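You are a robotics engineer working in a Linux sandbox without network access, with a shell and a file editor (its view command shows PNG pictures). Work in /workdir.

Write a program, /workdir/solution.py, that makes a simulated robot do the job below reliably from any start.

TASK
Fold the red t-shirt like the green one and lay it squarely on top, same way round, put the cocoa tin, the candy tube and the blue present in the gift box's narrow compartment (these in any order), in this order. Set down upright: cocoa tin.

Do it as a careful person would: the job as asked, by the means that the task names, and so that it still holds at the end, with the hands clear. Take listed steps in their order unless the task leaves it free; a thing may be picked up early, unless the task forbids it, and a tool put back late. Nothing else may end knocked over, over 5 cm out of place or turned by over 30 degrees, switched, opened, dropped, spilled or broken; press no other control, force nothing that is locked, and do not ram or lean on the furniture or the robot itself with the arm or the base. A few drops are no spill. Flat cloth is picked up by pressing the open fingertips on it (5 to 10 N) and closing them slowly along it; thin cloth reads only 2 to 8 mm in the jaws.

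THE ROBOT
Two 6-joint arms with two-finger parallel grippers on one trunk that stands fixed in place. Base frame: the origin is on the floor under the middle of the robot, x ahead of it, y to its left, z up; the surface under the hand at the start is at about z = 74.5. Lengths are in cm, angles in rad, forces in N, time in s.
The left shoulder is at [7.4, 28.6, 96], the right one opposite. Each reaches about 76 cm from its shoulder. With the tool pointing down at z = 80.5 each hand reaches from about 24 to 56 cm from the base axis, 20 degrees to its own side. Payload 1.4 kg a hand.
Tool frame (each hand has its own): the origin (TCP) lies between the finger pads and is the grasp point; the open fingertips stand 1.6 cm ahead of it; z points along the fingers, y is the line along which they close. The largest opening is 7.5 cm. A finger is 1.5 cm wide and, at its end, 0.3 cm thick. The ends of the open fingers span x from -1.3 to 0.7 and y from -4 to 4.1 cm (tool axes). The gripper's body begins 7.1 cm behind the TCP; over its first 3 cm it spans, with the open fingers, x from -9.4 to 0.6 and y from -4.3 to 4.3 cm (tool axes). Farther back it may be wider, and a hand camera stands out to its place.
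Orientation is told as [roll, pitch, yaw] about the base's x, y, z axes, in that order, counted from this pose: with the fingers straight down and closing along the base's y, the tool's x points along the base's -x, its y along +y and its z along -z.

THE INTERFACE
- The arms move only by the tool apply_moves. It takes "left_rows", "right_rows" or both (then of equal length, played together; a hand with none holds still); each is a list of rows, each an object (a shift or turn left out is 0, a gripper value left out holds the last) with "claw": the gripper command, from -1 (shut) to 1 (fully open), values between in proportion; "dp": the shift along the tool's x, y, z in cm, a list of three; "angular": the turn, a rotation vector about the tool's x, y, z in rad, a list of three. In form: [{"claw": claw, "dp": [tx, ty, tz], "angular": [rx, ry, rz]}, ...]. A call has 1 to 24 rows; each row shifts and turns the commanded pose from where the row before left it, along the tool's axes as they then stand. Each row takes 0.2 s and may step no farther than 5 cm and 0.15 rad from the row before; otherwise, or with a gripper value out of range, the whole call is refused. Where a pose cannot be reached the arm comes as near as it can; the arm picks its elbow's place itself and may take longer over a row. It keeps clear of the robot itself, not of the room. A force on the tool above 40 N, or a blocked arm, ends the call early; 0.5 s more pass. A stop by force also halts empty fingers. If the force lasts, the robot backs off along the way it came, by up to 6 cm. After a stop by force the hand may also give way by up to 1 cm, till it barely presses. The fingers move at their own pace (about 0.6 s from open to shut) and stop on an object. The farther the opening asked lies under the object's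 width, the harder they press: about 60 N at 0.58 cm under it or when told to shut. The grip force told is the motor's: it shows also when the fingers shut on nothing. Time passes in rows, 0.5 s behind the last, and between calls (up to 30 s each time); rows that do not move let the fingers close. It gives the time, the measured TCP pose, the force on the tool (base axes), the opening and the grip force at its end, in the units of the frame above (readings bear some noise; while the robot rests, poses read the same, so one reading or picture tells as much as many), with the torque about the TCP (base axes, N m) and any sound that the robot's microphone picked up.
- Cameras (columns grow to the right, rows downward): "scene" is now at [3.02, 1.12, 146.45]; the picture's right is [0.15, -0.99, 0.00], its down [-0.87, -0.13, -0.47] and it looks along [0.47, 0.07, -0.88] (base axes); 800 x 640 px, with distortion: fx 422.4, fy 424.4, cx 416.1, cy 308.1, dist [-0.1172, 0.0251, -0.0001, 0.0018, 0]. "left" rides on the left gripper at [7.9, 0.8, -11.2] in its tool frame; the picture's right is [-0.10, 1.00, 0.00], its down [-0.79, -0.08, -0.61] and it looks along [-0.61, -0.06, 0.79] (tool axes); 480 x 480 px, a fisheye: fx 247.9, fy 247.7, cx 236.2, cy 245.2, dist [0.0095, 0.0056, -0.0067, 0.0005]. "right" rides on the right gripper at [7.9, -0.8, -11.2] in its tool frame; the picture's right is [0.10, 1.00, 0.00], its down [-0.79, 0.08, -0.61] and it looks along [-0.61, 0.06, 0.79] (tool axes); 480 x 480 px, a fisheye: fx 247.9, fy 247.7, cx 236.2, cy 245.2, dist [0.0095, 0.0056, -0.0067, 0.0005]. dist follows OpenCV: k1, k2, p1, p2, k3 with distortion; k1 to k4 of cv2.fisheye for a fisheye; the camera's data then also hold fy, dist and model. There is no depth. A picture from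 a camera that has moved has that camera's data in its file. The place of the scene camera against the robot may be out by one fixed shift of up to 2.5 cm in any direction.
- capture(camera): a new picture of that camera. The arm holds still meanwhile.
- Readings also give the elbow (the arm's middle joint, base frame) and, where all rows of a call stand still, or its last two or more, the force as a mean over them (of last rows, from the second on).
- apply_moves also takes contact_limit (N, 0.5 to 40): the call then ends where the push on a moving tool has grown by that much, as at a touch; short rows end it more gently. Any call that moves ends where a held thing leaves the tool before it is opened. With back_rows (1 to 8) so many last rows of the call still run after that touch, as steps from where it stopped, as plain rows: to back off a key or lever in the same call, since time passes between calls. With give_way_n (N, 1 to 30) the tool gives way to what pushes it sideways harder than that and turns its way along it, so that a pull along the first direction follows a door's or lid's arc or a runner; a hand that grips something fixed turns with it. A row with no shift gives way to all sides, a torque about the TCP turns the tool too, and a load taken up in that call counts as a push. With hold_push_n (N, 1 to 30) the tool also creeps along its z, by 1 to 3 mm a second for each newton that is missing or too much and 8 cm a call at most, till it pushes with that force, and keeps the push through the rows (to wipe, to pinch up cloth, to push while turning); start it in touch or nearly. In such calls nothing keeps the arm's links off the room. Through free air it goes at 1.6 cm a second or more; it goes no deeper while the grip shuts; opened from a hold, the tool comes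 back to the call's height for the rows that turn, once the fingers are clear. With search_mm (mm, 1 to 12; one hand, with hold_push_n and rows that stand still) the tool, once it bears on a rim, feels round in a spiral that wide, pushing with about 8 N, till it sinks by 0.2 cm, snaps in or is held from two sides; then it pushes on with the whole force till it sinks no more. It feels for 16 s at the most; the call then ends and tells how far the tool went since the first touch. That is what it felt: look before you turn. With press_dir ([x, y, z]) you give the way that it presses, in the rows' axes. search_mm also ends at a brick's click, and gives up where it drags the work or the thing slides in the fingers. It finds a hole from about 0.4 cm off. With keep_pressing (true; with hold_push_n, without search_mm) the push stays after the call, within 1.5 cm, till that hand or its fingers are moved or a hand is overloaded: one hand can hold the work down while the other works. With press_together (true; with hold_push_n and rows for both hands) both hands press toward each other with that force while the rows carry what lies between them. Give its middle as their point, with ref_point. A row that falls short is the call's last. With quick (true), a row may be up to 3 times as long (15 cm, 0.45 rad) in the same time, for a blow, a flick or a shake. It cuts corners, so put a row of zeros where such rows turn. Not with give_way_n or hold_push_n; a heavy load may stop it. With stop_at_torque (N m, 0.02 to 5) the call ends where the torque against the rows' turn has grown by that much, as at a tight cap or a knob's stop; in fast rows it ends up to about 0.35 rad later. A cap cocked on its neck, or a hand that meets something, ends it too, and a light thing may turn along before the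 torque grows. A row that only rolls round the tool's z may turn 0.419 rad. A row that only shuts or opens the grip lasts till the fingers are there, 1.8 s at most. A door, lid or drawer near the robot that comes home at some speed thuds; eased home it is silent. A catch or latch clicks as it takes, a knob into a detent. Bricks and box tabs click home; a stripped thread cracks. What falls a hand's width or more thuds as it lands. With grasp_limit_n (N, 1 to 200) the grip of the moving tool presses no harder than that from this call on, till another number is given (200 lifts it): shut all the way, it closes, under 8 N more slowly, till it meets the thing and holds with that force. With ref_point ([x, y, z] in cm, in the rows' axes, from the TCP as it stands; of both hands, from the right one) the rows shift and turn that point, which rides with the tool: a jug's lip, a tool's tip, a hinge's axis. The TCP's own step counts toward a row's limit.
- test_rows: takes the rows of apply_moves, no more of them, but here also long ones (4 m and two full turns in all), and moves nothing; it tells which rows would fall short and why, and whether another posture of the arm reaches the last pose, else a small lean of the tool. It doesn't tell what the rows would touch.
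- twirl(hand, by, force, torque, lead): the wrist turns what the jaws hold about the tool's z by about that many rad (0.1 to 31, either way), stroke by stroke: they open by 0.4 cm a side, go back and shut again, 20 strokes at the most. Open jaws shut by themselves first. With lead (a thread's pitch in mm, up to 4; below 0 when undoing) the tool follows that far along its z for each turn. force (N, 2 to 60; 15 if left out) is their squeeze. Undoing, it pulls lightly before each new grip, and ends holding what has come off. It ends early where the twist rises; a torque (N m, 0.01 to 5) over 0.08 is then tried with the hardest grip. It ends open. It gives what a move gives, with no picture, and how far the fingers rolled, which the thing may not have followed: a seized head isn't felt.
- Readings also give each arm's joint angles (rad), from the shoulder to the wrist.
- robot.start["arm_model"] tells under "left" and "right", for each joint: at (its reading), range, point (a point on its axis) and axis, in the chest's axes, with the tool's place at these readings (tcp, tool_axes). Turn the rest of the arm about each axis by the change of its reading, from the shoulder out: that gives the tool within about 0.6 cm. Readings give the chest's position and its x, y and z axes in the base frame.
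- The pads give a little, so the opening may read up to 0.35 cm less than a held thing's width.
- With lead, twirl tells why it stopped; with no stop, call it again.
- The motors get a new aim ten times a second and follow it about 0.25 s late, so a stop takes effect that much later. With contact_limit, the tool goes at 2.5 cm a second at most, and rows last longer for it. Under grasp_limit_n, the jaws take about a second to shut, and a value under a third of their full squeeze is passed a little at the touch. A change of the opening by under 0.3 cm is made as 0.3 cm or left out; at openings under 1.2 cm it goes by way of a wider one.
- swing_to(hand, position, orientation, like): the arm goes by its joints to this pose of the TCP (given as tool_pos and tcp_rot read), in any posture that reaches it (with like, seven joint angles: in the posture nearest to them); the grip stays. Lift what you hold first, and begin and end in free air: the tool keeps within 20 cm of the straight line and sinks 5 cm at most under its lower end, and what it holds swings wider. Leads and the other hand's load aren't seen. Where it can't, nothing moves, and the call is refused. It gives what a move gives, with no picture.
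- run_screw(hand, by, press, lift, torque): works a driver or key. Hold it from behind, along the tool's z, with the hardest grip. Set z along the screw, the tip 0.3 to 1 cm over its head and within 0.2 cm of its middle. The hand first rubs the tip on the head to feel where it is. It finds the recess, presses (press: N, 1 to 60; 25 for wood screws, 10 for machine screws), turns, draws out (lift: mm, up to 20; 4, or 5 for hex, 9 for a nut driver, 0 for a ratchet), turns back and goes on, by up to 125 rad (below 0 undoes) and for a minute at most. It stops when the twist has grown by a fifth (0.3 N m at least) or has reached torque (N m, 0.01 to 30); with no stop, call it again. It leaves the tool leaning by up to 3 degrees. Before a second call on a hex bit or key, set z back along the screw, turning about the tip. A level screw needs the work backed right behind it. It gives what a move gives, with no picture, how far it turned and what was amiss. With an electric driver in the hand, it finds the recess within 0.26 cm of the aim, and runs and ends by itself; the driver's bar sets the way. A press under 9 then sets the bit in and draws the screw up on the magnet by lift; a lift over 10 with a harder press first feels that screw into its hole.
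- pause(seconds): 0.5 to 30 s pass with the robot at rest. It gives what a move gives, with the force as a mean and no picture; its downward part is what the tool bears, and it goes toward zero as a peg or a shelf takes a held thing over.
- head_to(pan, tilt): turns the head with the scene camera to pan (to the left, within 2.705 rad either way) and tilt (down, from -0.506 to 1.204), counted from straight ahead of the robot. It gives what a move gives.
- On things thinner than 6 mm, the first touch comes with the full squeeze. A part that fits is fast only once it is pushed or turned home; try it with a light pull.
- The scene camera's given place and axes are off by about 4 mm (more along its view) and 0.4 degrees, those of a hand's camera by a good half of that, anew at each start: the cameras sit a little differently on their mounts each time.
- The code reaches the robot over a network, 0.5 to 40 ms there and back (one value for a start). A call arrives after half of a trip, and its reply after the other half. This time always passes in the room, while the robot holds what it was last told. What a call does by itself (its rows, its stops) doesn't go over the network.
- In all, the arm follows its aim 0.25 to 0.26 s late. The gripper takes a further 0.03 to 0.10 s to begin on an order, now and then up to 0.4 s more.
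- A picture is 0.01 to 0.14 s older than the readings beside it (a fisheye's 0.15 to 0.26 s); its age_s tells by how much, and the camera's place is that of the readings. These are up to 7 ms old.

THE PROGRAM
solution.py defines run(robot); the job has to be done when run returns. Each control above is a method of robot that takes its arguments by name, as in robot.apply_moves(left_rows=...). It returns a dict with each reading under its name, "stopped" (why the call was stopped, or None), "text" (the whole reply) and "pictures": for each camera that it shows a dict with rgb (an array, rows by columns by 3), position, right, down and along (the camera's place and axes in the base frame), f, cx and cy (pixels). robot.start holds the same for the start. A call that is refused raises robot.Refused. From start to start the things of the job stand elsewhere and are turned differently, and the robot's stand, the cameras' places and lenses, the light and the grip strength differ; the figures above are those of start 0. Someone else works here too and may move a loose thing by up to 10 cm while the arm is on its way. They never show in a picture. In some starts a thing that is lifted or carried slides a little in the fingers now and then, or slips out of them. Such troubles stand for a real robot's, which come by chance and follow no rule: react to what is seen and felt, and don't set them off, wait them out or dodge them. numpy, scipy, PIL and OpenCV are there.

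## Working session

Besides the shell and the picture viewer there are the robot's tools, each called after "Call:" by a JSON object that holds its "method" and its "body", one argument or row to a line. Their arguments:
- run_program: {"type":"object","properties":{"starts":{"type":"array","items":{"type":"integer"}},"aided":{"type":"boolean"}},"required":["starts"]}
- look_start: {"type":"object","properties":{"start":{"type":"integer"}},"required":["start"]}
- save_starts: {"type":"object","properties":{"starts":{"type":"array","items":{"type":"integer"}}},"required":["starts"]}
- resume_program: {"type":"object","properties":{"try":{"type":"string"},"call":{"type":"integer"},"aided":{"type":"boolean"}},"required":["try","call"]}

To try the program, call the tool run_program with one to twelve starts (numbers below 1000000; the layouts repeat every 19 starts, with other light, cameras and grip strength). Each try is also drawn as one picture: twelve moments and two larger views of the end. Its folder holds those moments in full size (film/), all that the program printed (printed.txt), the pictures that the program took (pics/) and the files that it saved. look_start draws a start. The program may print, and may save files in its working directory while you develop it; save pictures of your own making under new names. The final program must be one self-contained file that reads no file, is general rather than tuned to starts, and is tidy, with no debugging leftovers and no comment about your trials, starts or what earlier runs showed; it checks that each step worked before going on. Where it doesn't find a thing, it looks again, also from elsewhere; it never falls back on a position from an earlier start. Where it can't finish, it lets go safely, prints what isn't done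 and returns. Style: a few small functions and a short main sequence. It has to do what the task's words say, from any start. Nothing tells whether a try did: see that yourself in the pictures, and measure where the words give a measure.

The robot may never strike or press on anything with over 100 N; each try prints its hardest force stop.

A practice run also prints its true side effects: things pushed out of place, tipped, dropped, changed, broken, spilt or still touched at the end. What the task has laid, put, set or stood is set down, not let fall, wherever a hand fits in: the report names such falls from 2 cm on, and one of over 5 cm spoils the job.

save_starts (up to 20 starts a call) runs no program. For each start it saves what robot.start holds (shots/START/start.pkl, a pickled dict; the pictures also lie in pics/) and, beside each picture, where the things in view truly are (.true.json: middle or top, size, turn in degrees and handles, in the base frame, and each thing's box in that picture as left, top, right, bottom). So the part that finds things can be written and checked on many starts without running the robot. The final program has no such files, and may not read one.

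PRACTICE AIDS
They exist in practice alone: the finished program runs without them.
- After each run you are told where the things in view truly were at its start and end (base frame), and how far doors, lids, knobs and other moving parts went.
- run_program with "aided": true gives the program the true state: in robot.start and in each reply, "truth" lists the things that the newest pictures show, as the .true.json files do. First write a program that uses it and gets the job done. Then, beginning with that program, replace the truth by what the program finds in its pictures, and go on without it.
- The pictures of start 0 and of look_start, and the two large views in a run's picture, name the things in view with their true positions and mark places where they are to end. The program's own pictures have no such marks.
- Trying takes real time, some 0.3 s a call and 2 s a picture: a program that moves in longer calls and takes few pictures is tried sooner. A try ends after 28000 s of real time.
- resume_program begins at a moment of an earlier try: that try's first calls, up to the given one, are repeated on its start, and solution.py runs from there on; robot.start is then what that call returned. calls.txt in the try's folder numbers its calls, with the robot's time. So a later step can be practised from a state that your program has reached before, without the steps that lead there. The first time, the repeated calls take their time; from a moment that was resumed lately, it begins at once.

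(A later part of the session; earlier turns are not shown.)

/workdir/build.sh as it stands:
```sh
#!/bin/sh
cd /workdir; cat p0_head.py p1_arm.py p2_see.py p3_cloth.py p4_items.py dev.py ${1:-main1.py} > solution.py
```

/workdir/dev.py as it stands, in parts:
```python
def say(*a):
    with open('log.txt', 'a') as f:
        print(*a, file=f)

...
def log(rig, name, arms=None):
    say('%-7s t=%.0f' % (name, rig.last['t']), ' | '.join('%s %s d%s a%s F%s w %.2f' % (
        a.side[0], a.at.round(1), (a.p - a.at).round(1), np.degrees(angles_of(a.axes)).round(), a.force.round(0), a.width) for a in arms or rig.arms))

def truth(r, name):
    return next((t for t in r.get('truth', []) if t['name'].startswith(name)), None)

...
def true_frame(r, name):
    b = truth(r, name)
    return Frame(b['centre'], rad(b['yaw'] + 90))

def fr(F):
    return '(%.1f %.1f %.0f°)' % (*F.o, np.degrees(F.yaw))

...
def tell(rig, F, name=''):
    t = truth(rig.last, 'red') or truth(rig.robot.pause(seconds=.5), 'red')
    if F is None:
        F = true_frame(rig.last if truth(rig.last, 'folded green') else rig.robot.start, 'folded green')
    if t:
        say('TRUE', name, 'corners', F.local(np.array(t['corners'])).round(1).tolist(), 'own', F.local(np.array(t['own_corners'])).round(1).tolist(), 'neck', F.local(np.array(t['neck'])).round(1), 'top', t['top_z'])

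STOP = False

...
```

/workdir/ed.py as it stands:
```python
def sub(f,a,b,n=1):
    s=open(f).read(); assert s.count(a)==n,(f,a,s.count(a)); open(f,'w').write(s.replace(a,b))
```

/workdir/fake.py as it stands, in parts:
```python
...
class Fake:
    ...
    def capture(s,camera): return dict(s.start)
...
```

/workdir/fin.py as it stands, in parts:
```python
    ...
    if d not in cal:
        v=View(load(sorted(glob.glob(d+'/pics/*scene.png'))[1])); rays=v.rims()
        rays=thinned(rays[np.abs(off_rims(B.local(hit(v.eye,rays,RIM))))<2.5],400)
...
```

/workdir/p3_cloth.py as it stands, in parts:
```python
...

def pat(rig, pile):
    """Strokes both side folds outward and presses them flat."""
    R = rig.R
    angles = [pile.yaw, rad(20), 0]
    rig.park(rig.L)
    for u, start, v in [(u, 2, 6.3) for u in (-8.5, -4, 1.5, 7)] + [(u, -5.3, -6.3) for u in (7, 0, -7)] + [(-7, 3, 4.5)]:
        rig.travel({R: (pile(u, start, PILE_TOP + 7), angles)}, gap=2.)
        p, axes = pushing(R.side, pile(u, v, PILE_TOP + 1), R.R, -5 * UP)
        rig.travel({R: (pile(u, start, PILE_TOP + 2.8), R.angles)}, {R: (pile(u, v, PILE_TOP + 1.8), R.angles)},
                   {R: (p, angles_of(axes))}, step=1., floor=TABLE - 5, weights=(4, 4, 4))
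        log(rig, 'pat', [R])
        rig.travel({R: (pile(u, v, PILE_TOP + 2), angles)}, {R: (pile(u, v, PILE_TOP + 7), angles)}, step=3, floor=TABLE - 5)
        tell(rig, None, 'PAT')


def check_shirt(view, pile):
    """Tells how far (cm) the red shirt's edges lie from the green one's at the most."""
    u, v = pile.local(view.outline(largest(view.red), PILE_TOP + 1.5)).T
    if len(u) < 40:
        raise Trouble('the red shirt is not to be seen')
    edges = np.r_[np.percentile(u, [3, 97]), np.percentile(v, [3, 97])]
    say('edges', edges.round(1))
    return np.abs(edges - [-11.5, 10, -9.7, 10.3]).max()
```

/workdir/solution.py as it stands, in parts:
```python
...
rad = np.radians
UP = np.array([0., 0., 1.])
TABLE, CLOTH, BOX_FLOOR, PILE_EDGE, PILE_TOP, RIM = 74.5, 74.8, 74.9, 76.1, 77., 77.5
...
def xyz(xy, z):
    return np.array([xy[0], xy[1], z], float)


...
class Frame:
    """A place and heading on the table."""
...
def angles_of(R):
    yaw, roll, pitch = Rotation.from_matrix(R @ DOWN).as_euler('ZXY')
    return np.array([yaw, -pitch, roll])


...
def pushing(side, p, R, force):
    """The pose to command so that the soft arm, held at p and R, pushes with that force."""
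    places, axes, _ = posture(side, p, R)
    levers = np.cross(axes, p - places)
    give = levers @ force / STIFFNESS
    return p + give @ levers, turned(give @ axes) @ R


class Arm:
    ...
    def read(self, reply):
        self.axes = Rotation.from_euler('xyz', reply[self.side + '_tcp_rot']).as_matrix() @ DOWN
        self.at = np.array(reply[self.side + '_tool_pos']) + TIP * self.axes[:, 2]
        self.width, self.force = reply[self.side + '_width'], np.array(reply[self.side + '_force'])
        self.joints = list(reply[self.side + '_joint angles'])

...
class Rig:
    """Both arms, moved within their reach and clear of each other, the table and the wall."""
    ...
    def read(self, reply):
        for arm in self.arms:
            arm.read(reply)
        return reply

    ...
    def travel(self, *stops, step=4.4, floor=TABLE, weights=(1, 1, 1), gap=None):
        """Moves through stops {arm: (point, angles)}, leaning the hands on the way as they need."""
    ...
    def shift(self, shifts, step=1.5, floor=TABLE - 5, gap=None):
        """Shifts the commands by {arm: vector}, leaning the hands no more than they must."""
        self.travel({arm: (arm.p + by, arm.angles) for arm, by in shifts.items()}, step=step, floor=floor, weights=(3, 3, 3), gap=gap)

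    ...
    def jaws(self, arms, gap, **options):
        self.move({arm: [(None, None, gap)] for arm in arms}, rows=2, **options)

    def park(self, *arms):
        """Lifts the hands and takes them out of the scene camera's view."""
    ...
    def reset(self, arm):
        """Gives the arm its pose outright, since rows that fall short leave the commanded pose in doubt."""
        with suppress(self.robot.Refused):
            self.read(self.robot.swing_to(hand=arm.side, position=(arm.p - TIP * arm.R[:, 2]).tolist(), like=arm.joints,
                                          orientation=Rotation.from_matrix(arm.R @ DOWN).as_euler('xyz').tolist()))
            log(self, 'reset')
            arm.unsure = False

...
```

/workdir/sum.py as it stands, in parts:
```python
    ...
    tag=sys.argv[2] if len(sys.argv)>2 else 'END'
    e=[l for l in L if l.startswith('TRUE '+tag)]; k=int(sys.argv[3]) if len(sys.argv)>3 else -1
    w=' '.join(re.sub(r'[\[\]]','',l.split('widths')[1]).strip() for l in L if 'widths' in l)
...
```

```bash
cd /workdir && cat > main7.py <<'E'


CASES = [((22.7, -6.7), (30.4, -11.8), 0), ((37.3, -3.5), (45.1, -9.3), -5), ((40.9, -8.), (49.3, -11.8), 7), ((30.8, -3.6), (38.4, -9.2), -7)]


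def run(robot):
    rig = Rig(robot)
    rig.last = robot.start
    L, R = rig.arms
    _, o, yaw = min(CASES, key=lambda c: np.linalg.norm(R.at[:2] - c[0]))
    pile = Frame(o, rad(yaw))
    global G0
    G0 = true_frame(robot.start, 'folded green') if truth(robot.start, 'folded green') else pile
    rig.jaws(rig.arms, 4.)
    rig.shift({arm: xyz(2.5 * pile.v, 1.5) for arm in rig.arms})
    L.unsure = True
    rig.park(L)
    rig.shift({R: 6 * UP}); rig.reset(R)
    tell(rig, None, 'LAID')
    pat(rig, pile)
    rig.park()
    rig.read(robot.pause(seconds=.5)); tell(rig, None, 'END')
    robot.capture(camera='scene')
E
python - <<'E'
from ed import sub
s=open('p3_cloth.py').read()
a=s.index('def pat('); b=s.index('def check_shirt')
s=s[:a]+'''def pat(rig, pile):
    """Tips the left fold outward, then presses both side folds flat."""
    R = rig.R
    angles = [pile.yaw, rad(20), 0]
    rig.park(rig.L)
    for u, start, v in [(u, 1.5, 6.2) for u in (-6.5, 0, 6.5)] + [(u, -6.3, -6.3) for u in (6.5, 0, -6.5)] + [(-7, 4, 4)]:
        rig.travel({R: (pile(u, start, PILE_TOP + 7), angles)}, gap=2.)
        sag = (R.p[2] - R.at[2]) * UP
        p, axes = pushing(R.side, pile(u, v, PILE_TOP + 1), R.R, -5 * UP)
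        rig.travel({R: (pile(u, start, PILE_TOP + 3.9) + sag, R.angles)}, {R: (pile(u, v, PILE_TOP + 3.1) + sag, R.angles)},
                   {R: (p, angles_of(axes))}, step=1., floor=TABLE - 5, weights=(4, 4, 4))
        log(rig, 'pat', [R]); say('   sag', sag.round(1))
        rig.travel({R: (pile(u, v, PILE_TOP + 2), angles)}, {R: (pile(u, v, PILE_TOP + 7), angles)}, step=3, floor=TABLE - 5)
        tell(rig, None, 'PAT')


'''+s[b:]
open('p3_cloth.py','w').write(s)
sub('dev.py',"""F = true_frame(rig.last if truth(rig.last, 'folded green') else rig.robot.start, 'folded green')""","""global G0
        F = G0 = true_frame(rig.last, 'folded green') if truth(rig.last, 'folded green') else G0 or true_frame(rig.robot.start, 'folded green')
        name += ' g' + fr(F)""")
sub('dev.py',"STOP = False","G0 = None")
E
./build.sh main7.py; python -c "import ast;ast.parse(open('solution.py').read())"
```

```text
(no output)
```

Call:
{"method": "resume_program", "body": {
  "try": "035_start28",
  "call": 104,
  "aided": true
}}

```text
start 28: the program ran to its end; ended at 197 s after 30 calls; force stops 0; side effects: none; picture: runs/036_start28/film.png
truly, at the start (base frame, cm): red t-shirt middle [52.1, 31.6, 74.7], its own corners (two of the hem, then the upper outer ends) [[31.5, 11.9, 74.7], [26.9, 44.9, 74.7], [60.0, 58.1, 74.8], [66.9, 8.2, 74.8]], the middle of its top edge [72.2, 34.4, 74.7], 100% lying open; cocoa tin middle [33.7, -32.9, 77.5], turned -52.0 degrees; gift box's narrow compartment top [64.0, -11.3, 74.9], turned -95.0 degrees; candy tube middle [54.4, -32.6, 78.2], turned 80.0 degrees; blue present middle [47.0, -31.7, 76.3], turned 43.0 degrees; folded green t-shirt middle [45.9, -9.7, 75.9], turned -96.0 degrees; flat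 gift box middle [50.8, -10.1, 76.0], turned -95.0 degrees
truly, at the end (base frame, cm): red t-shirt middle [44.6, -9.1, 78.2], its own corners (two of the hem, then the upper outer ends) [[53.2, -3.5, 78.2], [53.3, -13.6, 77.1], [47.5, -7.0, 77.1], [47.3, -12.0, 77.5]], the middle of its top edge [55.1, -9.8, 77.1], 29% lying open; cocoa tin middle [33.7, -32.9, 77.5], turned -52.0 degrees; gift box's narrow compartment top [64.0, -11.3, 74.9], turned -95.0 degrees; candy tube middle [54.4, -32.6, 78.2], turned 80.0 degrees; blue present middle [47.0, -31.7, 76.3], turned 43.0 degrees; folded green t-shirt middle [45.9, -9.7, 75.9], turned -96.0 degrees
```

Call:
{"method": "resume_program", "body": {
  "try": "035_start29",
  "call": 110,
  "aided": true
}}

```text
start 29: the program ran to its end; ended at 209 s after 30 calls; force stops 0; side effects: none; picture: runs/037_start29/film.png
truly, at the start (base frame, cm): red t-shirt middle [45.0, 30.3, 74.7], its own corners (two of the hem, then the upper outer ends) [[21.3, 14.4, 74.7], [22.5, 47.7, 74.7], [57.4, 55.1, 74.8], [55.6, 4.7, 74.8]], the middle of its top edge [65.3, 29.6, 74.7], 100% lying open; cocoa tin middle [21.1, -32.1, 77.5], turned 86.0 degrees; gift box's narrow compartment top [48.3, -9.9, 74.9], turned -89.0 degrees; candy tube middle [37.9, -28.5, 78.2], turned 172.0 degrees; blue present middle [46.2, -35.1, 76.3], turned -108.0 degrees; folded green t-shirt middle [30.1, -10.2, 75.9], turned -90.0 degrees; flat gift box middle [35.0, -10.1, 76.0], turned -89.0 degrees
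truly, at the end (base frame, cm): red t-shirt middle [29.5, -9.6, 78.2], its own corners (two of the hem, then the upper outer ends) [[39.2, -5.4, 77.2], [38.5, -13.7, 77.1], [33.3, -6.8, 77.1], [30.3, -11.9, 77.5]], the middle of its top edge [40.0, -9.9, 77.1], 28% lying open; cocoa tin middle [21.1, -32.1, 77.5], turned 86.0 degrees; gift box's narrow compartment top [48.3, -9.9, 74.9], turned -89.0 degrees; candy tube middle [37.9, -28.5, 78.2], turned 172.0 degrees; blue present middle [46.2, -35.1, 76.3], turned -108.0 degrees; folded green t-shirt middle [30.1, -10.2, 75.9], turned -90.0 degrees; flat gift box middle [35.0, -10.1, 76.0], turned -89.0 degrees
```

Call:
{"method": "resume_program", "body": {
  "try": "035_start30",
  "call": 110,
  "aided": true
}}

```text
start 30: the program ran to its end; ended at 228 s after 30 calls; force stops 0; side effects: none; picture: runs/038_start30/film.png
truly, at the start (base frame, cm): red t-shirt middle [47.8, 33.8, 74.7], its own corners (two of the hem, then the upper outer ends) [[23.4, 19.2, 74.7], [26.1, 52.3, 74.7], [61.3, 58.0, 74.8], [57.2, 7.8, 74.8]], the middle of its top edge [68.0, 32.2, 74.7], 100% lying open; cocoa tin middle [25.0, -34.4, 77.5], turned 103.0 degrees; gift box's narrow compartment top [56.3, -12.6, 74.9], turned -97.0 degrees; candy tube middle [32.9, -34.2, 78.2], turned -83.0 degrees; blue present middle [53.6, -36.7, 76.3], turned -22.0 degrees; folded green t-shirt middle [38.3, -10.5, 75.9], turned -97.0 degrees; flat gift box middle [43.2, -11.0, 76.0], turned -97.0 degrees
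truly, at the end (base frame, cm): red t-shirt middle [36.5, -9.8, 78.2], its own corners (two of the hem, then the upper outer ends) [[40.1, -4.8, 78.1], [43.4, -11.9, 77.1], [39.6, -10.4, 77.2], [43.2, -10.7, 77.2]], the middle of its top edge [46.6, -11.0, 77.1], 29% lying open; cocoa tin middle [25.0, -34.4, 77.5], turned 103.0 degrees; gift box's narrow compartment top [56.3, -12.6, 74.9], turned -97.0 degrees; candy tube middle [32.9, -34.2, 78.2], turned -83.0 degrees; blue present middle [53.6, -36.7, 76.3], turned -22.0 degrees; folded green t-shirt middle [38.3, -10.5, 75.9], turned -97.0 degrees; flat gift box middle [43.2, -11.0, 76.0], turned -97.0 degrees
```

```bash
cd /workdir; cat > pats.py <<'E'
import sys,glob,re,json,numpy as np
for d in sorted([d for a in sys.argv[1:] for d in glob.glob(f'runs/{a}_*')],key=lambda d:int(d.split('start')[1])):
    L=open(d+'/log.txt').read().splitlines(); s=''
    for l in L:
        if l.startswith(('TRUE LAID','TRUE PAT')):
            n=np.array(re.search(r'neck \[(.*?)\]',l)[1].split(),float); s+=' %4.1f/%s'%(n[1],l.split()[-1][1:])
        if l.startswith('TRUE END'):
            c=np.array(json.loads(re.search(r'corners (\[\[.*?\]\])',l)[1])); c=c[np.argsort((np.arctan2(c[:,1],c[:,0])-np.pi/2)%(2*np.pi))]
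            s+=' | '+' '.join('%5.1f,%5.1f'%tuple(p) for p in c)
    print(d[5:8],d[14:],s)
E
python pats.py 036 037 038; grep -h sag runs/03[678]*/log.txt | awk '{printf "%s ", $NF}'; python fin.py v/f.png 3 12 79.5 runs/036_start28 runs/037_start29 runs/038_start30 2>&1 | tail -2; ls runs/036_start28/pics
```

```text
036 28  -0.8/1.9 -0.6/1.3  0.0/1.4  1.2/1.5  1.0/1.5  0.9/1.4  0.9/1.0  0.9/0.9 | -10.4,  8.6 -11.2, -7.1   8.0,-10.1   8.9,  9.9
037 29   0.5/1.7  0.6/0.9  0.7/0.8  0.6/0.7  0.5/0.6  0.3/0.6  0.3/0.6  0.3/0.6 | -10.5,  8.9  -9.8, -8.6   9.5, -9.6   9.4,  9.4
038 30   0.3/1.9  1.0/1.3  1.1/1.3  1.0/1.3  0.7/1.3  0.6/1.3  0.5/0.7  0.5/0.6 | -10.7,  7.8 -12.2, -8.7   4.0,-11.1   7.2, 11.0
0.8] -0.8] -1.1] 0.9] 0.5] 0.1] -0.1] 0.1] 0.7] -0.3] 0.3] 0.] -0.1] -0.] 0.5] 0.8] -0.7] 0.9] 0.5] 0.1] -0.2]                 ~~~~~~~~~~~~~~~~~~~~~~~~~~~~~~~~~~~~~~~^^^
IndexError: list index out of range
162_scene.json
162_scene.png
```

```bash
cd /workdir && sed -i "s|v=View(load(sorted(glob.glob(d+'/pics/\*scene.png'))\[1\]))|v=View(load(sorted(glob.glob(d+'/pics/*scene.png'))[:2][-1]))|" fin.py && python fin.py v/f.png 3 14 79.5 runs/036_start28 runs/037_start29 runs/038_start30
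```

```text
(no output)
```

View /workdir/v/f.png

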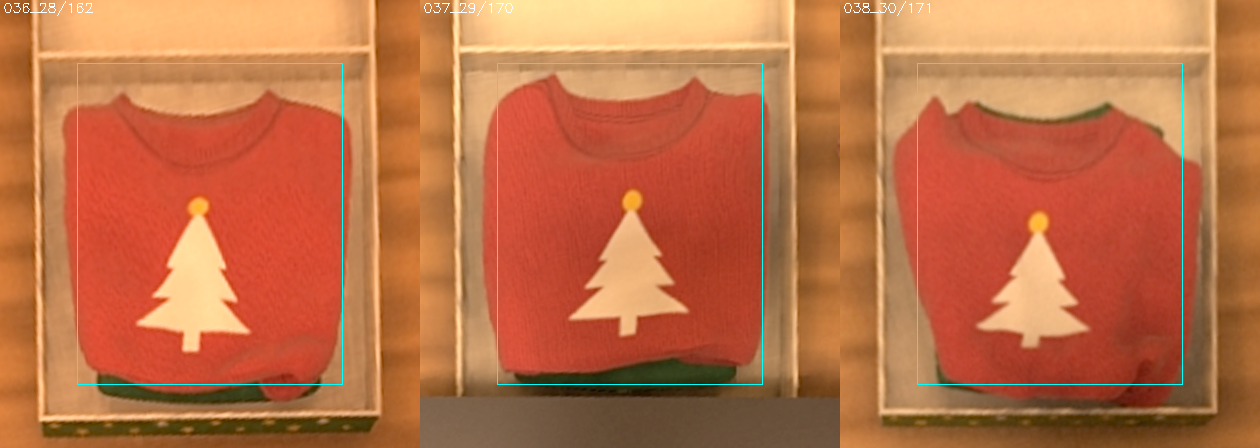

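```bash
cd /workdir && python - <<'E'
from ed import sub
sub('p3_cloth.py','''        sag = (R.p[2] - R.at[2]) * UP
''','')
sub('p3_cloth.py','''{R: (pile(u, start, PILE_TOP + 3.9) + sag, R.angles)}, {R: (pile(u, v, PILE_TOP + 3.1) + sag, R.angles)},''','''{R: (pile(u, start, PILE_TOP + 4), R.angles)}, {R: (pile(u, v, PILE_TOP + 3.2), R.angles)},''')
sub('p3_cloth.py','''; say('   sag', sag.round(1))''','')
sub('p3_cloth.py','''[(u, 1.5, 6.2) for u in (-6.5, 0, 6.5)] + [(u, -6.3, -6.3) for u in (6.5, 0, -6.5)] + [(-7, 4, 4)]''','''[(u, 1.5, 6.2) for u in (-6.5, 0, 6.5)] + [(u, -6.3, -6.3) for u in (6.5, 0, -7)] + [(-7.5, 0, 0), (-7.5, 4, 4)]''')
E
sed -i "s/e=\[l for l in L if l.startswith('TRUE '+tag)\]/e=[l for l in L if l.startswith('TRUE '+tag)]/" sum.py
./build.sh main1.py
```

```text
(no output)
```

Call:
{"method": "run_program", "body": {
  "starts": [58,59,60,61,62,64,65,69,70,72,73,74],
  "aided": true
}}

```text
start 58: the program ran to its end; ended at 400 s after 269 calls; force stops 0; side effects: none; picture: runs/039_start58/film.png
truly, at the start (base frame, cm): red t-shirt middle [48.6, 35.6, 74.7], its own corners (two of the hem, then the upper outer ends) [[23.9, 21.3, 74.7], [27.2, 54.5, 74.7], [62.5, 59.6, 74.8], [57.6, 9.4, 74.8]], the middle of its top edge [68.8, 33.7, 74.7], 100% lying open; cocoa tin middle [33.6, -35.4, 77.5], turned -82.0 degrees; gift box's narrow compartment top [59.4, -17.8, 74.9], turned -92.0 degrees; candy tube middle [23.4, -30.9, 78.2], turned -173.0 degrees; blue present middle [43.1, -35.5, 76.3], turned 79.0 degrees; folded green t-shirt middle [41.3, -17.3, 75.9], turned -92.0 degrees; flat gift box middle [46.2, -17.4, 76.0], turned -92.0 degrees
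truly, at the end (base frame, cm): red t-shirt middle [40.7, -17.2, 78.2], its own corners (two of the hem, then the upper outer ends) [[50.2, -10.1, 78.3], [50.7, -21.3, 77.1], [42.5, -15.2, 77.1], [44.4, -21.0, 77.8]], the middle of its top edge [51.4, -17.2, 77.8], 29% lying open; cocoa tin middle [58.7, -12.2, 77.9], turned -71.0 degrees; gift box's narrow compartment top [59.4, -17.8, 74.9], turned -92.0 degrees; candy tube middle [60.4, -18.3, 78.6], turned -132.0 degrees; blue present middle [59.0, -25.1, 76.7], turned 177.0 degrees; folded green t-shirt middle [41.3, -17.1, 75.9], turned -92.0 degrees; flat gift box middle [46.2, -17.4, 76.0], turned -92.0 degrees
Done.

start 59: the program ran to its end; ended at 327 s after 223 calls; force stops 0; side effects: none; picture: runs/039_start59/film.png
truly, at the start (base frame, cm): red t-shirt middle [47.9, 26.8, 74.7], its own corners (two of the hem, then the upper outer ends) [[25.9, 8.7, 74.7], [23.7, 42.0, 74.7], [57.7, 52.8, 74.8], [61.0, 2.4, 74.8]], the middle of its top edge [68.1, 28.1, 74.7], 100% lying open; cocoa tin middle [24.4, -34.9, 77.5], turned 16.0 degrees; gift box's narrow compartment top [62.3, -16.7, 74.9], turned -92.0 degrees; candy tube middle [46.5, -33.8, 78.2], turned -74.0 degrees; blue present middle [40.3, -40.6, 76.3], turned -173.0 degrees; folded green t-shirt middle [44.1, -16.1, 75.9], turned -93.0 degrees; flat gift box middle [49.0, -16.2, 76.0], turned -92.0 degrees
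truly, at the end (base frame, cm): red t-shirt middle [42.8, -15.4, 78.1], its own corners (two of the hem, then the upper outer ends) [[49.1, -12.9, 78.3], [51.0, -20.5, 78.5], [44.1, -12.2, 77.1], [44.4, -17.7, 77.5]], the middle of its top edge [53.3, -17.0, 77.1], 29% lying open; cocoa tin middle [61.9, -17.6, 77.9], turned 99.0 degrees; gift box's narrow compartment top [62.3, -16.7, 74.9], turned -92.0 degrees; candy tube middle [62.6, -10.4, 78.6], turned -61.0 degrees; blue present middle [61.8, -24.2, 76.7], turned 176.0 degrees; folded green t-shirt middle [44.2, -16.0, 75.9], turned -93.0 degrees
Done.

start 60: the program ran to its end; ended at 335 s after 231 calls; force stops 0; side effects: eve cocoa was dropped, not set down; cocoa tin was let fall 8 cm into its place; picture: runs/039_start60/film.png
truly, at the start (base frame, cm): red t-shirt middle [54.9, 36.4, 74.7], its own corners (two of the hem, then the upper outer ends) [[33.8, 17.2, 74.7], [30.0, 50.3, 74.7], [63.5, 62.7, 74.8], [69.2, 12.6, 74.8]], the middle of its top edge [75.1, 38.7, 74.7], 100% lying open; cocoa tin middle [51.3, -30.1, 77.5], turned 14.0 degrees; gift box's narrow compartment top [59.5, -9.4, 74.9], turned -91.0 degrees; candy tube middle [27.5, -27.6, 78.2], turned -157.0 degrees; blue present middle [37.7, -34.1, 76.3], turned -26.0 degrees; folded green t-shirt middle [41.4, -9.1, 75.9], turned -91.0 degrees; flat gift box middle [46.3, -9.2, 76.0], turned -91.0 degrees
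truly, at the end (base frame, cm): red t-shirt middle [40.4, -8.3, 78.1], its own corners (two of the hem, then the upper outer ends) [[50.5, -4.6, 77.1], [50.3, -11.6, 77.6], [41.1, -3.7, 77.1], [45.4, -11.8, 77.8]], the middle of its top edge [50.7, -9.4, 78.1], 27% lying open; cocoa tin middle [60.1, -18.7, 77.9], turned 32.0 degrees; gift box's narrow compartment top [59.6, -9.4, 74.9], turned -91.0 degrees; candy tube middle [61.5, -1.7, 78.6], turned -83.0 degrees; blue present middle [59.7, -9.7, 76.7], turned -2.0 degrees; folded green t-shirt middle [41.4, -9.1, 75.9], turned -91.0 degrees
Done.

start 61: the program ran to its end; ended at 385 s after 258 calls; force stops 0; side effects: none; picture: runs/039_start61/film.png
truly, at the start (base frame, cm): red t-shirt middle [50.6, 29.2, 74.7], its own corners (two of the hem, then the upper outer ends) [[24.0, 18.9, 74.7], [32.3, 51.1, 74.7], [68.0, 50.8, 74.8], [55.4, 2.0, 74.8]], the middle of its top edge [70.2, 24.2, 74.7], 100% lying open; cocoa tin middle [32.0, -35.2, 77.5], turned -40.0 degrees; gift box's narrow compartment top [57.0, -12.5, 74.9], turned -83.0 degrees; candy tube middle [55.7, -35.7, 78.2], turned 23.0 degrees; blue present middle [40.7, -33.5, 76.3], turned 26.0 degrees; folded green t-shirt middle [39.0, -14.7, 75.9], turned -84.0 degrees; flat gift box middle [43.9, -14.0, 76.0], turned -83.0 degrees
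truly, at the end (base frame, cm): red t-shirt middle [37.1, -14.4, 78.1], its own corners (two of the hem, then the upper outer ends) [[44.3, -6.5, 77.7], [46.6, -16.5, 77.1], [39.2, -11.4, 77.1], [41.7, -16.2, 77.8]], the middle of its top edge [48.1, -12.6, 77.2], 29% lying open; cocoa tin middle [56.9, -6.0, 77.9], turned -19.0 degrees; gift box's narrow compartment top [57.0, -12.5, 74.9], turned -83.0 degrees; candy tube middle [57.3, -13.2, 78.6], turned 35.0 degrees; blue present middle [57.2, -20.3, 76.7], turned 95.0 degrees; folded green t-shirt middle [39.0, -14.6, 75.9], turned -84.0 degrees; flat gift box middle [43.9, -14.0, 76.0], turned -83.0 degrees
Done.

start 62: the program ran to its end; ended at 317 s after 207 calls; force stops 0; side effects: none; picture: runs/039_start62/film.png
truly, at the start (base frame, cm): red t-shirt middle [49.6, 28.3, 74.7], its own corners (two of the hem, then the upper outer ends) [[28.8, 8.8, 74.7], [24.5, 41.8, 74.7], [57.8, 54.8, 74.8], [64.2, 4.7, 74.8]], the middle of its top edge [69.7, 30.9, 74.7], 100% lying open; cocoa tin middle [51.7, -40.6, 77.5], turned -66.0 degrees; gift box's narrow compartment top [59.5, -18.3, 74.9], turned -100.0 degrees; candy tube middle [22.4, -26.8, 78.2], turned 59.0 degrees; blue present middle [42.7, -37.9, 76.3], turned -86.0 degrees; folded green t-shirt middle [41.6, -15.0, 75.9], turned -101.0 degrees; flat gift box middle [46.5, -15.9, 76.0], turned -100.0 degrees
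truly, at the end (base frame, cm): red t-shirt middle [40.3, -15.6, 78.1], its own corners (two of the hem, then the upper outer ends) [[50.0, -11.5, 77.9], [50.0, -21.1, 77.1], [44.2, -13.5, 77.1], [41.8, -19.3, 77.5]], the middle of its top edge [51.0, -17.1, 77.5], 29% lying open; cocoa tin middle [60.6, -12.3, 77.9], turned -59.0 degrees; gift box's narrow compartment top [59.5, -18.3, 74.9], turned -100.0 degrees; candy tube middle [60.0, -19.0, 78.6], turned -50.0 degrees; blue present middle [58.0, -25.8, 76.7], turned -102.0 degrees; folded green t-shirt middle [41.7, -15.0, 75.9], turned -101.0 degrees; flat gift box middle [46.5, -15.9, 76.0], turned -100.0 degrees
Done.

start 64: the program ran to its end; ended at 330 s after 217 calls; force stops 0; side effects: none; picture: runs/039_start64/film.png
truly, at the start (base frame, cm): red t-shirt middle [47.9, 31.0, 74.7], its own corners (two of the hem, then the upper outer ends) [[22.7, 17.7, 74.7], [27.2, 50.7, 74.7], [62.7, 54.5, 74.8], [55.9, 4.5, 74.8]], the middle of its top edge [68.0, 28.3, 74.7], 100% lying open; cocoa tin middle [24.0, -39.3, 77.5], turned 88.0 degrees; gift box's narrow compartment top [54.0, -17.9, 74.9], turned -87.0 degrees; candy tube middle [39.7, -40.9, 78.2], turned 132.0 degrees; blue present middle [48.9, -38.9, 76.3], turned -140.0 degrees; folded green t-shirt middle [35.8, -19.1, 75.9], turned -87.0 degrees; flat gift box middle [40.7, -18.7, 76.0], turned -87.0 degrees
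truly, at the end (base frame, cm): red t-shirt middle [35.0, -18.1, 78.1], its own corners (two of the hem, then the upper outer ends) [[43.4, -13.3, 77.6], [44.8, -19.7, 77.1], [35.2, -14.7, 77.1], [36.2, -22.0, 77.7]], the middle of its top edge [46.5, -17.9, 77.6], 29% lying open; cocoa tin middle [53.6, -18.7, 77.9], turned 96.0 degrees; gift box's narrow compartment top [54.0, -17.9, 74.9], turned -87.0 degrees; candy tube middle [54.3, -11.7, 78.6], turned 135.0 degrees; blue present middle [54.2, -25.1, 76.7], turned -87.0 degrees; folded green t-shirt middle [36.1, -17.9, 75.9], turned -85.0 degrees; flat gift box middle [40.7, -18.7, 76.0], turned -87.0 degrees
Done.

start 65: the program ran to its end; ended at 380 s after 255 calls; force stops 0; side effects: candy tube was let fall 2 cm into its place; picture: runs/039_start65/film.png
truly, at the start (base frame, cm): red t-shirt middle [46.8, 29.0, 74.7], its own corners (two of the hem, then the upper outer ends) [[24.1, 11.7, 74.7], [23.2, 45.0, 74.7], [57.6, 54.6, 74.8], [59.0, 4.1, 74.8]], the middle of its top edge [67.1, 29.6, 74.7], 100% lying open; cocoa tin middle [47.7, -40.4, 77.5], turned -120.0 degrees; gift box's narrow compartment top [61.8, -12.8, 74.9], turned -73.0 degrees; candy tube middle [25.7, -38.3, 78.2], turned 20.0 degrees; blue present middle [40.2, -39.4, 76.3], turned -79.0 degrees; folded green t-shirt middle [44.4, -18.1, 75.9], turned -74.0 degrees; flat gift box middle [49.1, -16.6, 76.0], turned -73.0 degrees
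truly, at the end (base frame, cm): red t-shirt middle [42.9, -17.3, 78.1], its own corners (two of the hem, then the upper outer ends) [[50.6, -9.7, 77.6], [52.3, -16.4, 77.1], [42.6, -14.7, 77.1], [46.4, -20.6, 78.0]], the middle of its top edge [53.5, -14.1, 77.6], 29% lying open; cocoa tin middle [60.6, -6.4, 77.9], turned -88.0 degrees; gift box's narrow compartment top [61.8, -12.8, 74.9], turned -73.0 degrees; candy tube middle [25.0, -40.1, 76.3], turned 27.0 degrees; blue present middle [64.2, -19.8, 76.7], turned -74.0 degrees; folded green t-shirt middle [44.2, -16.2, 75.9], turned -70.0 degrees; flat gift box middle [49.2, -16.6, 76.0], turned -73.0 degrees
Not done: candy tube

start 69: the program ran to its end; ended at 330 s after 217 calls; force stops 0; side effects: none; picture: runs/039_start69/film.png
truly, at the start (base frame, cm): red t-shirt middle [57.6, 34.0, 74.7], its own corners (two of the hem, then the upper outer ends) [[33.2, 19.3, 74.7], [35.8, 52.5, 74.7], [71.0, 58.3, 74.8], [67.1, 8.0, 74.8]], the middle of its top edge [77.8, 32.5, 74.7], 100% lying open; cocoa tin middle [33.1, -38.5, 77.5], turned 88.0 degrees; gift box's narrow compartment top [66.2, -15.6, 74.9], turned -79.0 degrees; candy tube middle [39.5, -41.2, 78.2], turned 111.0 degrees; blue present middle [53.7, -40.6, 76.3], turned 122.0 degrees; folded green t-shirt middle [48.4, -19.1, 75.9], turned -79.0 degrees; flat gift box middle [53.2, -18.1, 76.0], turned -79.0 degrees
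truly, at the end (base frame, cm): red t-shirt middle [47.2, -19.6, 78.0], its own corners (two of the hem, then the upper outer ends) [[55.5, -12.5, 77.6], [58.0, -23.7, 77.1], [47.1, -17.1, 77.1], [51.9, -23.0, 77.5]], the middle of its top edge [57.9, -18.3, 77.7], 29% lying open; cocoa tin middle [66.0, -15.9, 77.9], turned 135.0 degrees; gift box's narrow compartment top [66.1, -15.6, 74.9], turned -79.0 degrees; candy tube middle [65.2, -9.3, 78.6], turned 142.0 degrees; blue present middle [67.8, -22.9, 76.7], turned -150.0 degrees; folded green t-shirt middle [48.3, -18.6, 75.9], turned -78.0 degrees
Done.

start 70: the program ran to its end; ended at 319 s after 212 calls; force stops 0; side effects: none; picture: runs/039_start70/film.png
truly, at the start (base frame, cm): red t-shirt middle [52.5, 29.9, 74.7], its own corners (two of the hem, then the upper outer ends) [[29.9, 12.5, 74.7], [28.8, 45.8, 74.7], [63.2, 55.5, 74.8], [64.8, 5.1, 74.8]], the middle of its top edge [72.8, 30.6, 74.7], 100% lying open; cocoa tin middle [30.6, -29.6, 77.5], turned -38.0 degrees; gift box's narrow compartment top [57.6, -7.7, 74.9], turned -91.0 degrees; candy tube middle [41.5, -25.8, 78.2], turned -18.0 degrees; blue present middle [48.4, -25.4, 76.3], turned -111.0 degrees; folded green t-shirt middle [39.5, -7.3, 75.9], turned -92.0 degrees; flat gift box middle [44.4, -7.3, 76.0], turned -91.0 degrees
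truly, at the end (base frame, cm): red t-shirt middle [39.0, -6.3, 78.2], its own corners (two of the hem, then the upper outer ends) [[46.4, -4.8, 77.9], [48.7, -7.9, 77.4], [39.2, -2.0, 77.1], [42.3, -6.3, 79.4]], the middle of its top edge [49.4, -7.7, 78.5], 27% lying open; cocoa tin middle [57.6, -8.4, 77.9], turned -58.0 degrees; gift box's narrow compartment top [57.6, -7.7, 74.9], turned -91.0 degrees; candy tube middle [57.8, -1.5, 78.6], turned -12.0 degrees; blue present middle [57.9, -15.1, 76.7], turned -95.0 degrees
Done.

start 72: the program ran to its end; ended at 303 s after 207 calls; force stops 0; side effects: none; picture: runs/039_start72/film.png
truly, at the start (base frame, cm): red t-shirt middle [52.0, 33.0, 74.7], its own corners (two of the hem, then the upper outer ends) [[26.9, 19.5, 74.7], [31.2, 52.5, 74.7], [66.6, 56.6, 74.8], [60.1, 6.5, 74.8]], the middle of its top edge [72.1, 30.4, 74.7], 100% lying open; cocoa tin middle [50.7, -32.7, 77.5], turned -89.0 degrees; gift box's narrow compartment top [60.1, -13.5, 74.9], turned -89.0 degrees; candy tube middle [39.4, -33.3, 78.2], turned 152.0 degrees; blue present middle [30.5, -30.9, 76.3], turned 41.0 degrees; folded green t-shirt middle [42.0, -13.7, 75.9], turned -90.0 degrees; flat gift box middle [46.9, -13.6, 76.0], turned -89.0 degrees
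truly, at the end (base frame, cm): red t-shirt middle [40.2, -14.3, 78.0], its own corners (two of the hem, then the upper outer ends) [[48.4, -10.0, 77.6], [50.2, -18.4, 77.1], [43.4, -11.8, 77.4], [43.0, -15.9, 77.8]], the middle of its top edge [51.5, -15.4, 77.1], 30% lying open; cocoa tin middle [60.1, -7.1, 77.9], turned -84.0 degrees; gift box's narrow compartment top [60.1, -13.5, 74.9], turned -89.0 degrees; candy tube middle [60.9, -14.2, 78.6], turned 158.0 degrees; blue present middle [59.7, -21.2, 76.7], turned 90.0 degrees; folded green t-shirt middle [42.0, -13.7, 75.9], turned -90.0 degrees; flat gift box middle [46.9, -13.6, 76.0], turned -89.0 degrees
Done.

start 73: the program ran to its end; ended at 332 s after 217 calls; force stops 0; side effects: none; picture: runs/039_start73/film.png
truly, at the start (base frame, cm): red t-shirt middle [53.6, 21.2, 74.7], its own corners (two of the hem, then the upper outer ends) [[32.2, 2.3, 74.7], [28.9, 35.4, 74.7], [62.5, 47.4, 74.8], [67.5, -2.8, 74.8]], the middle of its top edge [73.8, 23.2, 74.7], 100% lying open; cocoa tin middle [33.8, -44.0, 77.5], turned 58.0 degrees; gift box's narrow compartment top [65.6, -24.5, 74.9], turned -104.0 degrees; candy tube middle [56.2, -45.7, 78.2], turned -141.0 degrees; blue present middle [43.4, -45.0, 76.3], turned -163.0 degrees; folded green t-shirt middle [47.9, -20.2, 75.9], turned -104.0 degrees; flat gift box middle [52.7, -21.4, 76.0], turned -104.0 degrees
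truly, at the end (base frame, cm): red t-shirt middle [47.1, -19.9, 78.1], its own corners (two of the hem, then the upper outer ends) [[57.2, -18.0, 77.8], [56.0, -27.9, 77.7], [51.9, -22.2, 77.1], [45.6, -23.2, 77.5]], the middle of its top edge [57.6, -22.4, 77.7], 30% lying open; cocoa tin middle [66.1, -25.0, 77.9], turned 72.0 degrees; gift box's narrow compartment top [65.6, -24.5, 74.9], turned -104.0 degrees; candy tube middle [67.7, -18.3, 78.6], turned -131.0 degrees; blue present middle [63.6, -31.5, 76.7], turned -103.0 degrees; folded green t-shirt middle [47.9, -20.2, 75.9], turned -104.0 degrees
Done.

start 74: the program ran to its end; ended at 316 s after 220 calls; force stops 0; side effects: none; picture: runs/039_start74/film.png
truly, at the start (base frame, cm): red t-shirt middle [55.4, 35.1, 74.7], its own corners (two of the hem, then the upper outer ends) [[33.5, 16.9, 74.7], [31.1, 50.1, 74.7], [65.1, 61.1, 74.8], [68.7, 10.8, 74.8]], the middle of its top edge [75.6, 36.6, 74.7], 100% lying open; cocoa tin middle [42.6, -30.1, 77.5], turned 56.0 degrees; gift box's narrow compartment top [59.6, -12.2, 74.9], turned -92.0 degrees; candy tube middle [54.2, -30.5, 78.2], turned -54.0 degrees; blue present middle [31.0, -30.8, 76.3], turned -25.0 degrees; folded green t-shirt middle [41.5, -11.6, 75.9], turned -92.0 degrees; flat gift box middle [46.4, -11.7, 76.0], turned -92.0 degrees
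truly, at the end (base frame, cm): red t-shirt middle [41.1, -10.6, 78.2], its own corners (two of the hem, then the upper outer ends) [[51.1, -5.1, 77.1], [50.4, -12.6, 77.1], [41.2, -7.0, 77.1], [42.7, -10.9, 77.4]], the middle of its top edge [51.9, -11.9, 78.6], 28% lying open; cocoa tin middle [59.8, -6.4, 77.9], turned 62.0 degrees; gift box's narrow compartment top [59.6, -12.2, 74.9], turned -92.0 degrees; candy tube middle [60.4, -12.8, 78.6], turned -51.0 degrees; blue present middle [59.4, -19.7, 76.7], turned -4.0 degrees; folded green t-shirt middle [41.8, -10.7, 75.9], turned -89.0 degrees
Done.
```

```bash
cd /workdir; mkdir -p old/039 && cp p*.py main1.py old/039/; python sum.py 039 | cut -c1-130; for s in 60 65; do echo "== $s"; sed -n '/^TRUE END/,$p' runs/039_start$s/log.txt | tail -n +2 | grep -v "^find\|^box\|   want" | cut -c1-170; done
```

```text
 58 -10.3,  7.6  -9.5, -9.3  10.2, -8.7   9.5,  8.8 n 10.1, 0.3 80.3 | 21.3 -6.3..-7.4 | 0.23, 0.18 0.18 0.78 0.78 RETRY set RETRY
 59 -10.0,  9.6 -11.0, -8.7   8.0,-10.3   8.3,  9.1 n  9.1,-0.5 80.4 | 21.5 -7.6..-7.1 | 0.22, 0.24 0.22 0.82 0.74 LAPSE stopped i
 60 -10.5,  7.8 -11.4, -8.5   9.6, -7.6   8.4, 10.3 n  9.3,-0.2 80.5 | 22.1 -7.5..-8.1 | 0.24, 0.28 0.21 0.66 0.7 LAPSE stopped in
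 61 -12.5,  7.1  -9.6, -9.2   8.4, -9.7   7.8, 10.6 n  9.3, 1.0 80.4 | 20.4 -7.7..-7.2 | 0.24, 0.19 0.24 0.65 0.77 RETRY set RETRY
 62 -11.8,  7.2 -11.0,-10.0   9.7,-10.0   7.7,  9.2 n  9.5,-0.3 80.1 | 21.1 -7.3..-7.2 | 0.23, 0.23 0.17 0.82 0.82
 64 -10.1, 10.0 -11.3, -9.6   9.3, -9.8   9.3,  8.7 n 10.5,-0.9 80.2 | 21.2 -7.8..-7.1 | 0.24, 0.21 0.21 0.72 0.69
 65 -11.0,  8.7 -11.8, -9.8   9.6, -8.8   9.6,  7.7 n  9.4,-1.2 80.1 | 21.2 -7.9..-7.3 | 0.23, 0.23 0.19 0.8 0.68 RETRY set RETRY 
 69 -10.0,  8.3 -12.0, -8.5   8.3,-11.3   9.7,  7.3 n  9.6,-1.6 80.2 | 21.0 -7.7..-7.6 | 0.23, 0.2 0.2 0.76 0.82
 70  -8.9,  8.7 -10.1, -8.9  10.8, -7.5   9.9,  7.6 n  9.7,-1.3 80.8 | 21.3 -6.5..-8.0 | 0.23, 0.23 0.2 0.79 0.59 RETRY set
 72 -11.6,  8.0 -12.1, -9.7   8.1,-11.5   8.0,  9.2 n  9.5,-1.7 80.5 | 21.0 -7.7..-8.3 | 0.23, 0.2 0.23 0.66 0.79 LAPSE [('right',
 73 -10.3, 10.5  -9.9, -8.7  10.2, -8.8   9.3,  9.0 n  9.9, 0.2 80.1 | 21.2 -7.6..-6.8 | 0.26, 0.23 0.2 0.82 0.73
 74  -8.3,  9.7 -11.4, -9.1   8.3,-10.2   9.7,  7.7 n 10.1,-1.4 80.9 | 22.2 -7.0..-8.4 | 0.26, 0.22 0.22 0.83 0.0 0.22 0.35 RETRY 
    -10.3   8.5 -11.2  -9.1   9.4  -9.8   9.3   8.9   9.6  -0.7  80.3
      1.1   1.1   0.9   0.5   0.9   1.2   0.8   1.0   0.4   0.8   0.3
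== 60
plan cocoa tin 1.8 [ 0. 35.] [-1. 35.] [13.2  6.1]
refind cocoa tin 0.86 [ 0.7 -0.8 -0.2] 0.0
refind cocoa tin 0.91 [-0.1  0.1 -0.2] 0.0
grip    t=220 r [ 53.2 -30.6  78. ] d[-0.2 -0.2 -0.8] a[ 0. 36.  0.] F[-4. -0.  1.] w 4.48
   rise 7
LAPSE stopped in row 16 (right hand): the held thing left the tool; the commanded pose is now the measured one
TROUBLE t=225 r [ 60.9 -12.5  87.1] d[0. 0. 0.] a[ 1. 36.  1.] F[ 0. -1. -0.] w 1.93
stopped in row 16 (right hand): the held thing left the tool; the commanded pose is now the measured one
RETRY   t=228 r [ 58.8 -12.5  92.4] d[-0.9 -0.1  0.8] a[ 1. 37.  1.] F[6. 2. 2.] w 6.40
stopped in row 16 (right hand): the held thing left the tool; the commanded pose is now the measured one
reset   t=234 l [22.2 49.9 98.4] d[-0.2  0.1 -0.4] a[50.  1. -1.] F[-0.  0. -0.] w 3.95 | r [ 29.1 -31.2 110.8] d[-0.1  0.2  0.2] a[-1. 32. -0.] F[ 0. -0. -2.] w 7.21
plan blue present 1.8 [-23.  25.] [-1. 25.] [13.2 -0.8]
refind blue present 0.67 [-0.1 -0.7 -0.2] 2.0
refind blue present 0.72 [-0.2  0.1 -0. ] 1.0
grip    t=251 r [ 38.7 -34.6  76.1] d[ 0.1  0.2 -0.2] a[-20.  26.  -0.] F[-2.  0.  0.] w 4.17
   rise 10
in hand 0.69 [0.06 0.   0.01 0.  ]
fix right [ 0.3 -0.3 -0.1] [ 4.  3. -3.] 0.98 207
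low 0   t=262 r [60.5 -9.5 77.8] d[-0.1 -0.2 -0.5] a[ 3. 29.  2.] F[ 0. -1. -0.] w 4.17
set     t=264 r [60.8 -9.3 77.5] d[-0.5 -0.4 -1.9] a[ 3. 30.  2.] F[0. 0. 2.] w 4.17
in hand 0.66 [ 0.06  0.   -0.03  0.02]
   lean -3.0
plan candy tube 1.6 [-53.  30.] [ 9. 30.] [13.2  6.1]
refind candy tube 0.75 [ 0.2 -0.3 -0.5] 0.0
refind candy tube 0.75 [-0.2 -0.1  0. ] 0.0
grip    t=287 r [ 27.7 -28.1  78.4] d[ 0.   0.2 -0.3] a[-55.  30.  -1.] F[-0.  1.  2.] w 3.46
   rise 10
in hand 0.81 [ 0.14 -0.18 -0.13 -0.3 ]
fix right [ 0.1 -0.2 -0.3] [ 3.  2. -3.] 0.98 201
low -11 t=301 r [59.8 -2.9 81.1] d[-0.1  0.  -1.7] a[13. 34.  2.] F[1. 0. 1.] w 3.46
set     t=303 r [60.1 -2.8 79.2] d[-0.4 -0.  -2.2] a[13. 35.  2.] F[1. 0. 4.] w 3.46
in hand 0.74 [ 0.19 -0.58 -0.12 -0.09]
   lean -18.0
RETRY set
in hand 0.78 [ 0.31 -0.77 -0.01 -0.08]
fix right [ 0.1 -0.1 -0.4] [ 3.  2. -3.] 0.96 211
low -10 t=313 r [60.4 -2.9 80.3] d[ 0.8  0.6 -0.4] a[13. 32.  2.] F[-7. -4. -1.] w 3.46
set     t=314 r [61.5 -2.2 79.8] d[-0.2 -0.  -2. ] a[13. 35.  2.] F[-0.  1.  1.] w 3.46
in hand 0.62 [ 1.24 -2.46 -0.17 -0.19]
   lean -22.0
RETRY set
in hand 0.75 [ 0.72 -1.7  -0.2  -0.24]
fix right [ 0.  -0.2 -0.3] [ 3.  3. -3.] 1.0 213
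low -18 t=326 r [61.5 -2.2 79.3] d[ 0.6  0.4 -0.2] a[14. 35.  4.] F[-4. -2.  1.] w 3.46
set     t=327 r [62.3 -1.7 79.3] d[-0.2 -0.1 -2.2] a[14. 37.  4.] F[-3. -2.  3.] w 3.46
in hand 0.6 [ 0.34 -1.26 -0.02 -0.07]
   lean -26.0
== 65
plan cocoa tin 2.0 [-14.  25.] [17. 25.] [13.2  6.1]
refind cocoa tin 0.9 [-0.2 -0.3 -0. ] 0.0
refind cocoa tin 0.91 [-0.1 -0.1  0.1] 0.0
grip    t=223 r [ 48.1 -41.1  78. ] d[-0.1 -0.5 -0.5] a[-14.  26.   0.] F[-2.  0.  0.] w 4.52
   rise 7
in hand 0.87 [ 0.06 -0.18 -0.01 -0.28]
fix right [ 0.   0.2 -0.2] [-1.  1.  0.] 0.94 212
low -2  t=239 r [60.7 -6.4 79.8] d[-0.  -0.1 -0.5] a[18. 29.  1.] F[-5. -3. -1.] w 4.52
set     t=241 r [60.9 -6.3 78.5] d[-0.2 -0.3 -1.6] a[18. 29.  1.] F[ 0. -0.  2.] w 4.52
in hand 0.8 [-0.18  0.16  0.01 -0.04]
   lean -2.0
plan candy tube 1.8 [-63.  25.] [17. 25.] [13.2 -0.8]
refind candy tube 0.67 [-0.3  0.3 -0.2] 0.0
refind candy tube 0.61 [-0.2 -0.   0.2] 0.0
grip    t=264 r [ 25.1 -38.1  78.8] d[-0.1  0.1 -0.4] a[-64.  24.  -1.] F[ 0. -0.  1.] w 3.50
   rise 8
in hand 0.47 [ 0.65 -1.89 -0.12 -0.24]
fix right [ 0.2  0.2 -0.3] [-1.  0. -0.] 0.96 211
low -10 t=280 r [ 63.3 -13.   79.4] d[-1.1  0.5 -1.5] a[16. 30. -0.] F[3. 0. 5.] w 3.50
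set     t=281 r [ 63.5 -12.9  79.3] d[-1.3  0.4 -3.4] a[16. 31. -0.] F[ 2. -0. 10.] w 3.50
in hand 0.42 [ 0.66 -2.46 -0.1   0.16]
   lean -19.0
RETRY set
in hand 0.44 [ 0.12 -1.36 -0.05  0.11]
fix right [ 0.2  0.4 -0.3] [-1.  1. -0.] 0.91 209
low -11 t=294 r [ 64.1 -13.1  79.4] d[-0.2 -0.1 -2.6] a[16. 30. -0.] F[0. 1. 3.] w 3.50
RETRY set
in hand 0.36 [ 0.78 -1.2   0.04  0.16]
fix right [ 0.1  0.5 -0.6] [-2.  1. -0.] 0.89 202
LAPSE stopped in row 4 (right hand): the arm was blocked; the commanded pose is now the measured one
TROUBLE t=307 r [ 68.5 -12.   81.4] d[0. 0. 0.] a[17. 50.  1.] F[ 0. -0.  1.] w 3.50
stopped in row 4 (right hand): the arm was blocked; the commanded pose is now the measured one
RETRY   t=318 r [ 23.8 -36.3  84.9] d[0.3 0.1 0. ] a[-63.  24.  -1.] F[-1. -1. -2.] w 5.43
stopped in row 4 (right hand): the arm was blocked; the commanded pose is now the measured one
reset   t=323 l [22.4 50.  98.1] d[-0.4  0.  -0.1] a[50.  1. -1.] F[ 0. -0. -0.] w 3.95 | r [ 29.1 -31.  111.1] d[-0.1 -0.  -0.1] a[-0. 32. -0.] F[1. 1. 3.] w 6.23
plan blue present 1.7 [15. 25.] [17. 25.] [13.2 -7.6]
refind blue present 0.69 [-0.  -0.4  0.3] -3.0
refind blue present 0.72 [-0.   0.1 -0.2] 0.0
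grip    t=339 r [ 40.2 -39.6  75.9] d[-0.1  0.3 -0.4] a[12. 26.  0.] F[-1. -1.  2.] w 4.10
   rise 7
in hand 0.73 [ 0.1  -0.18  0.01 -0.04]
fix right [ 0.3  0.7 -0.2] [-2.  0. -1.] 0.98 212
low 0   t=354 r [ 64.5 -20.   78.6] d[-0.2 -0.5 -0.5] a[17. 28. -0.] F[-6. -1. -0.] w 4.10
RETRY set
in hand 0.75 [-0.09  0.12 -0.03 -0.04]
fix right [-0.   0.6 -0.4] [-2.  1. -1.] 0.96 209
low 0   t=363 r [ 64.9 -20.   80.2] d[-0.4 -0.4 -0.8] a[16. 29. -0.] F[-6. -1.  0.] w 4.10
RETRY set
in hand 0.72 [ 0.01 -0.06 -0.03  0.02]
fix right [ 0.   0.6 -0.3] [-2.  1. -1.] 0.94 204
low -2  t=370 r [ 63.7 -20.2  77.7] d[-0.1 -0.1 -1.1] a[16. 27.  0.] F[2. 0. 0.] w 4.10
set     t=371 r [ 64.  -20.2  76.5] d[-0.4 -0.2 -2.1] a[16. 28. -0.] F[2. 0. 4.] w 4.10
in hand 0.63 [-0.37 -0.12  0.17  0.  ]
   lean 6.0
```

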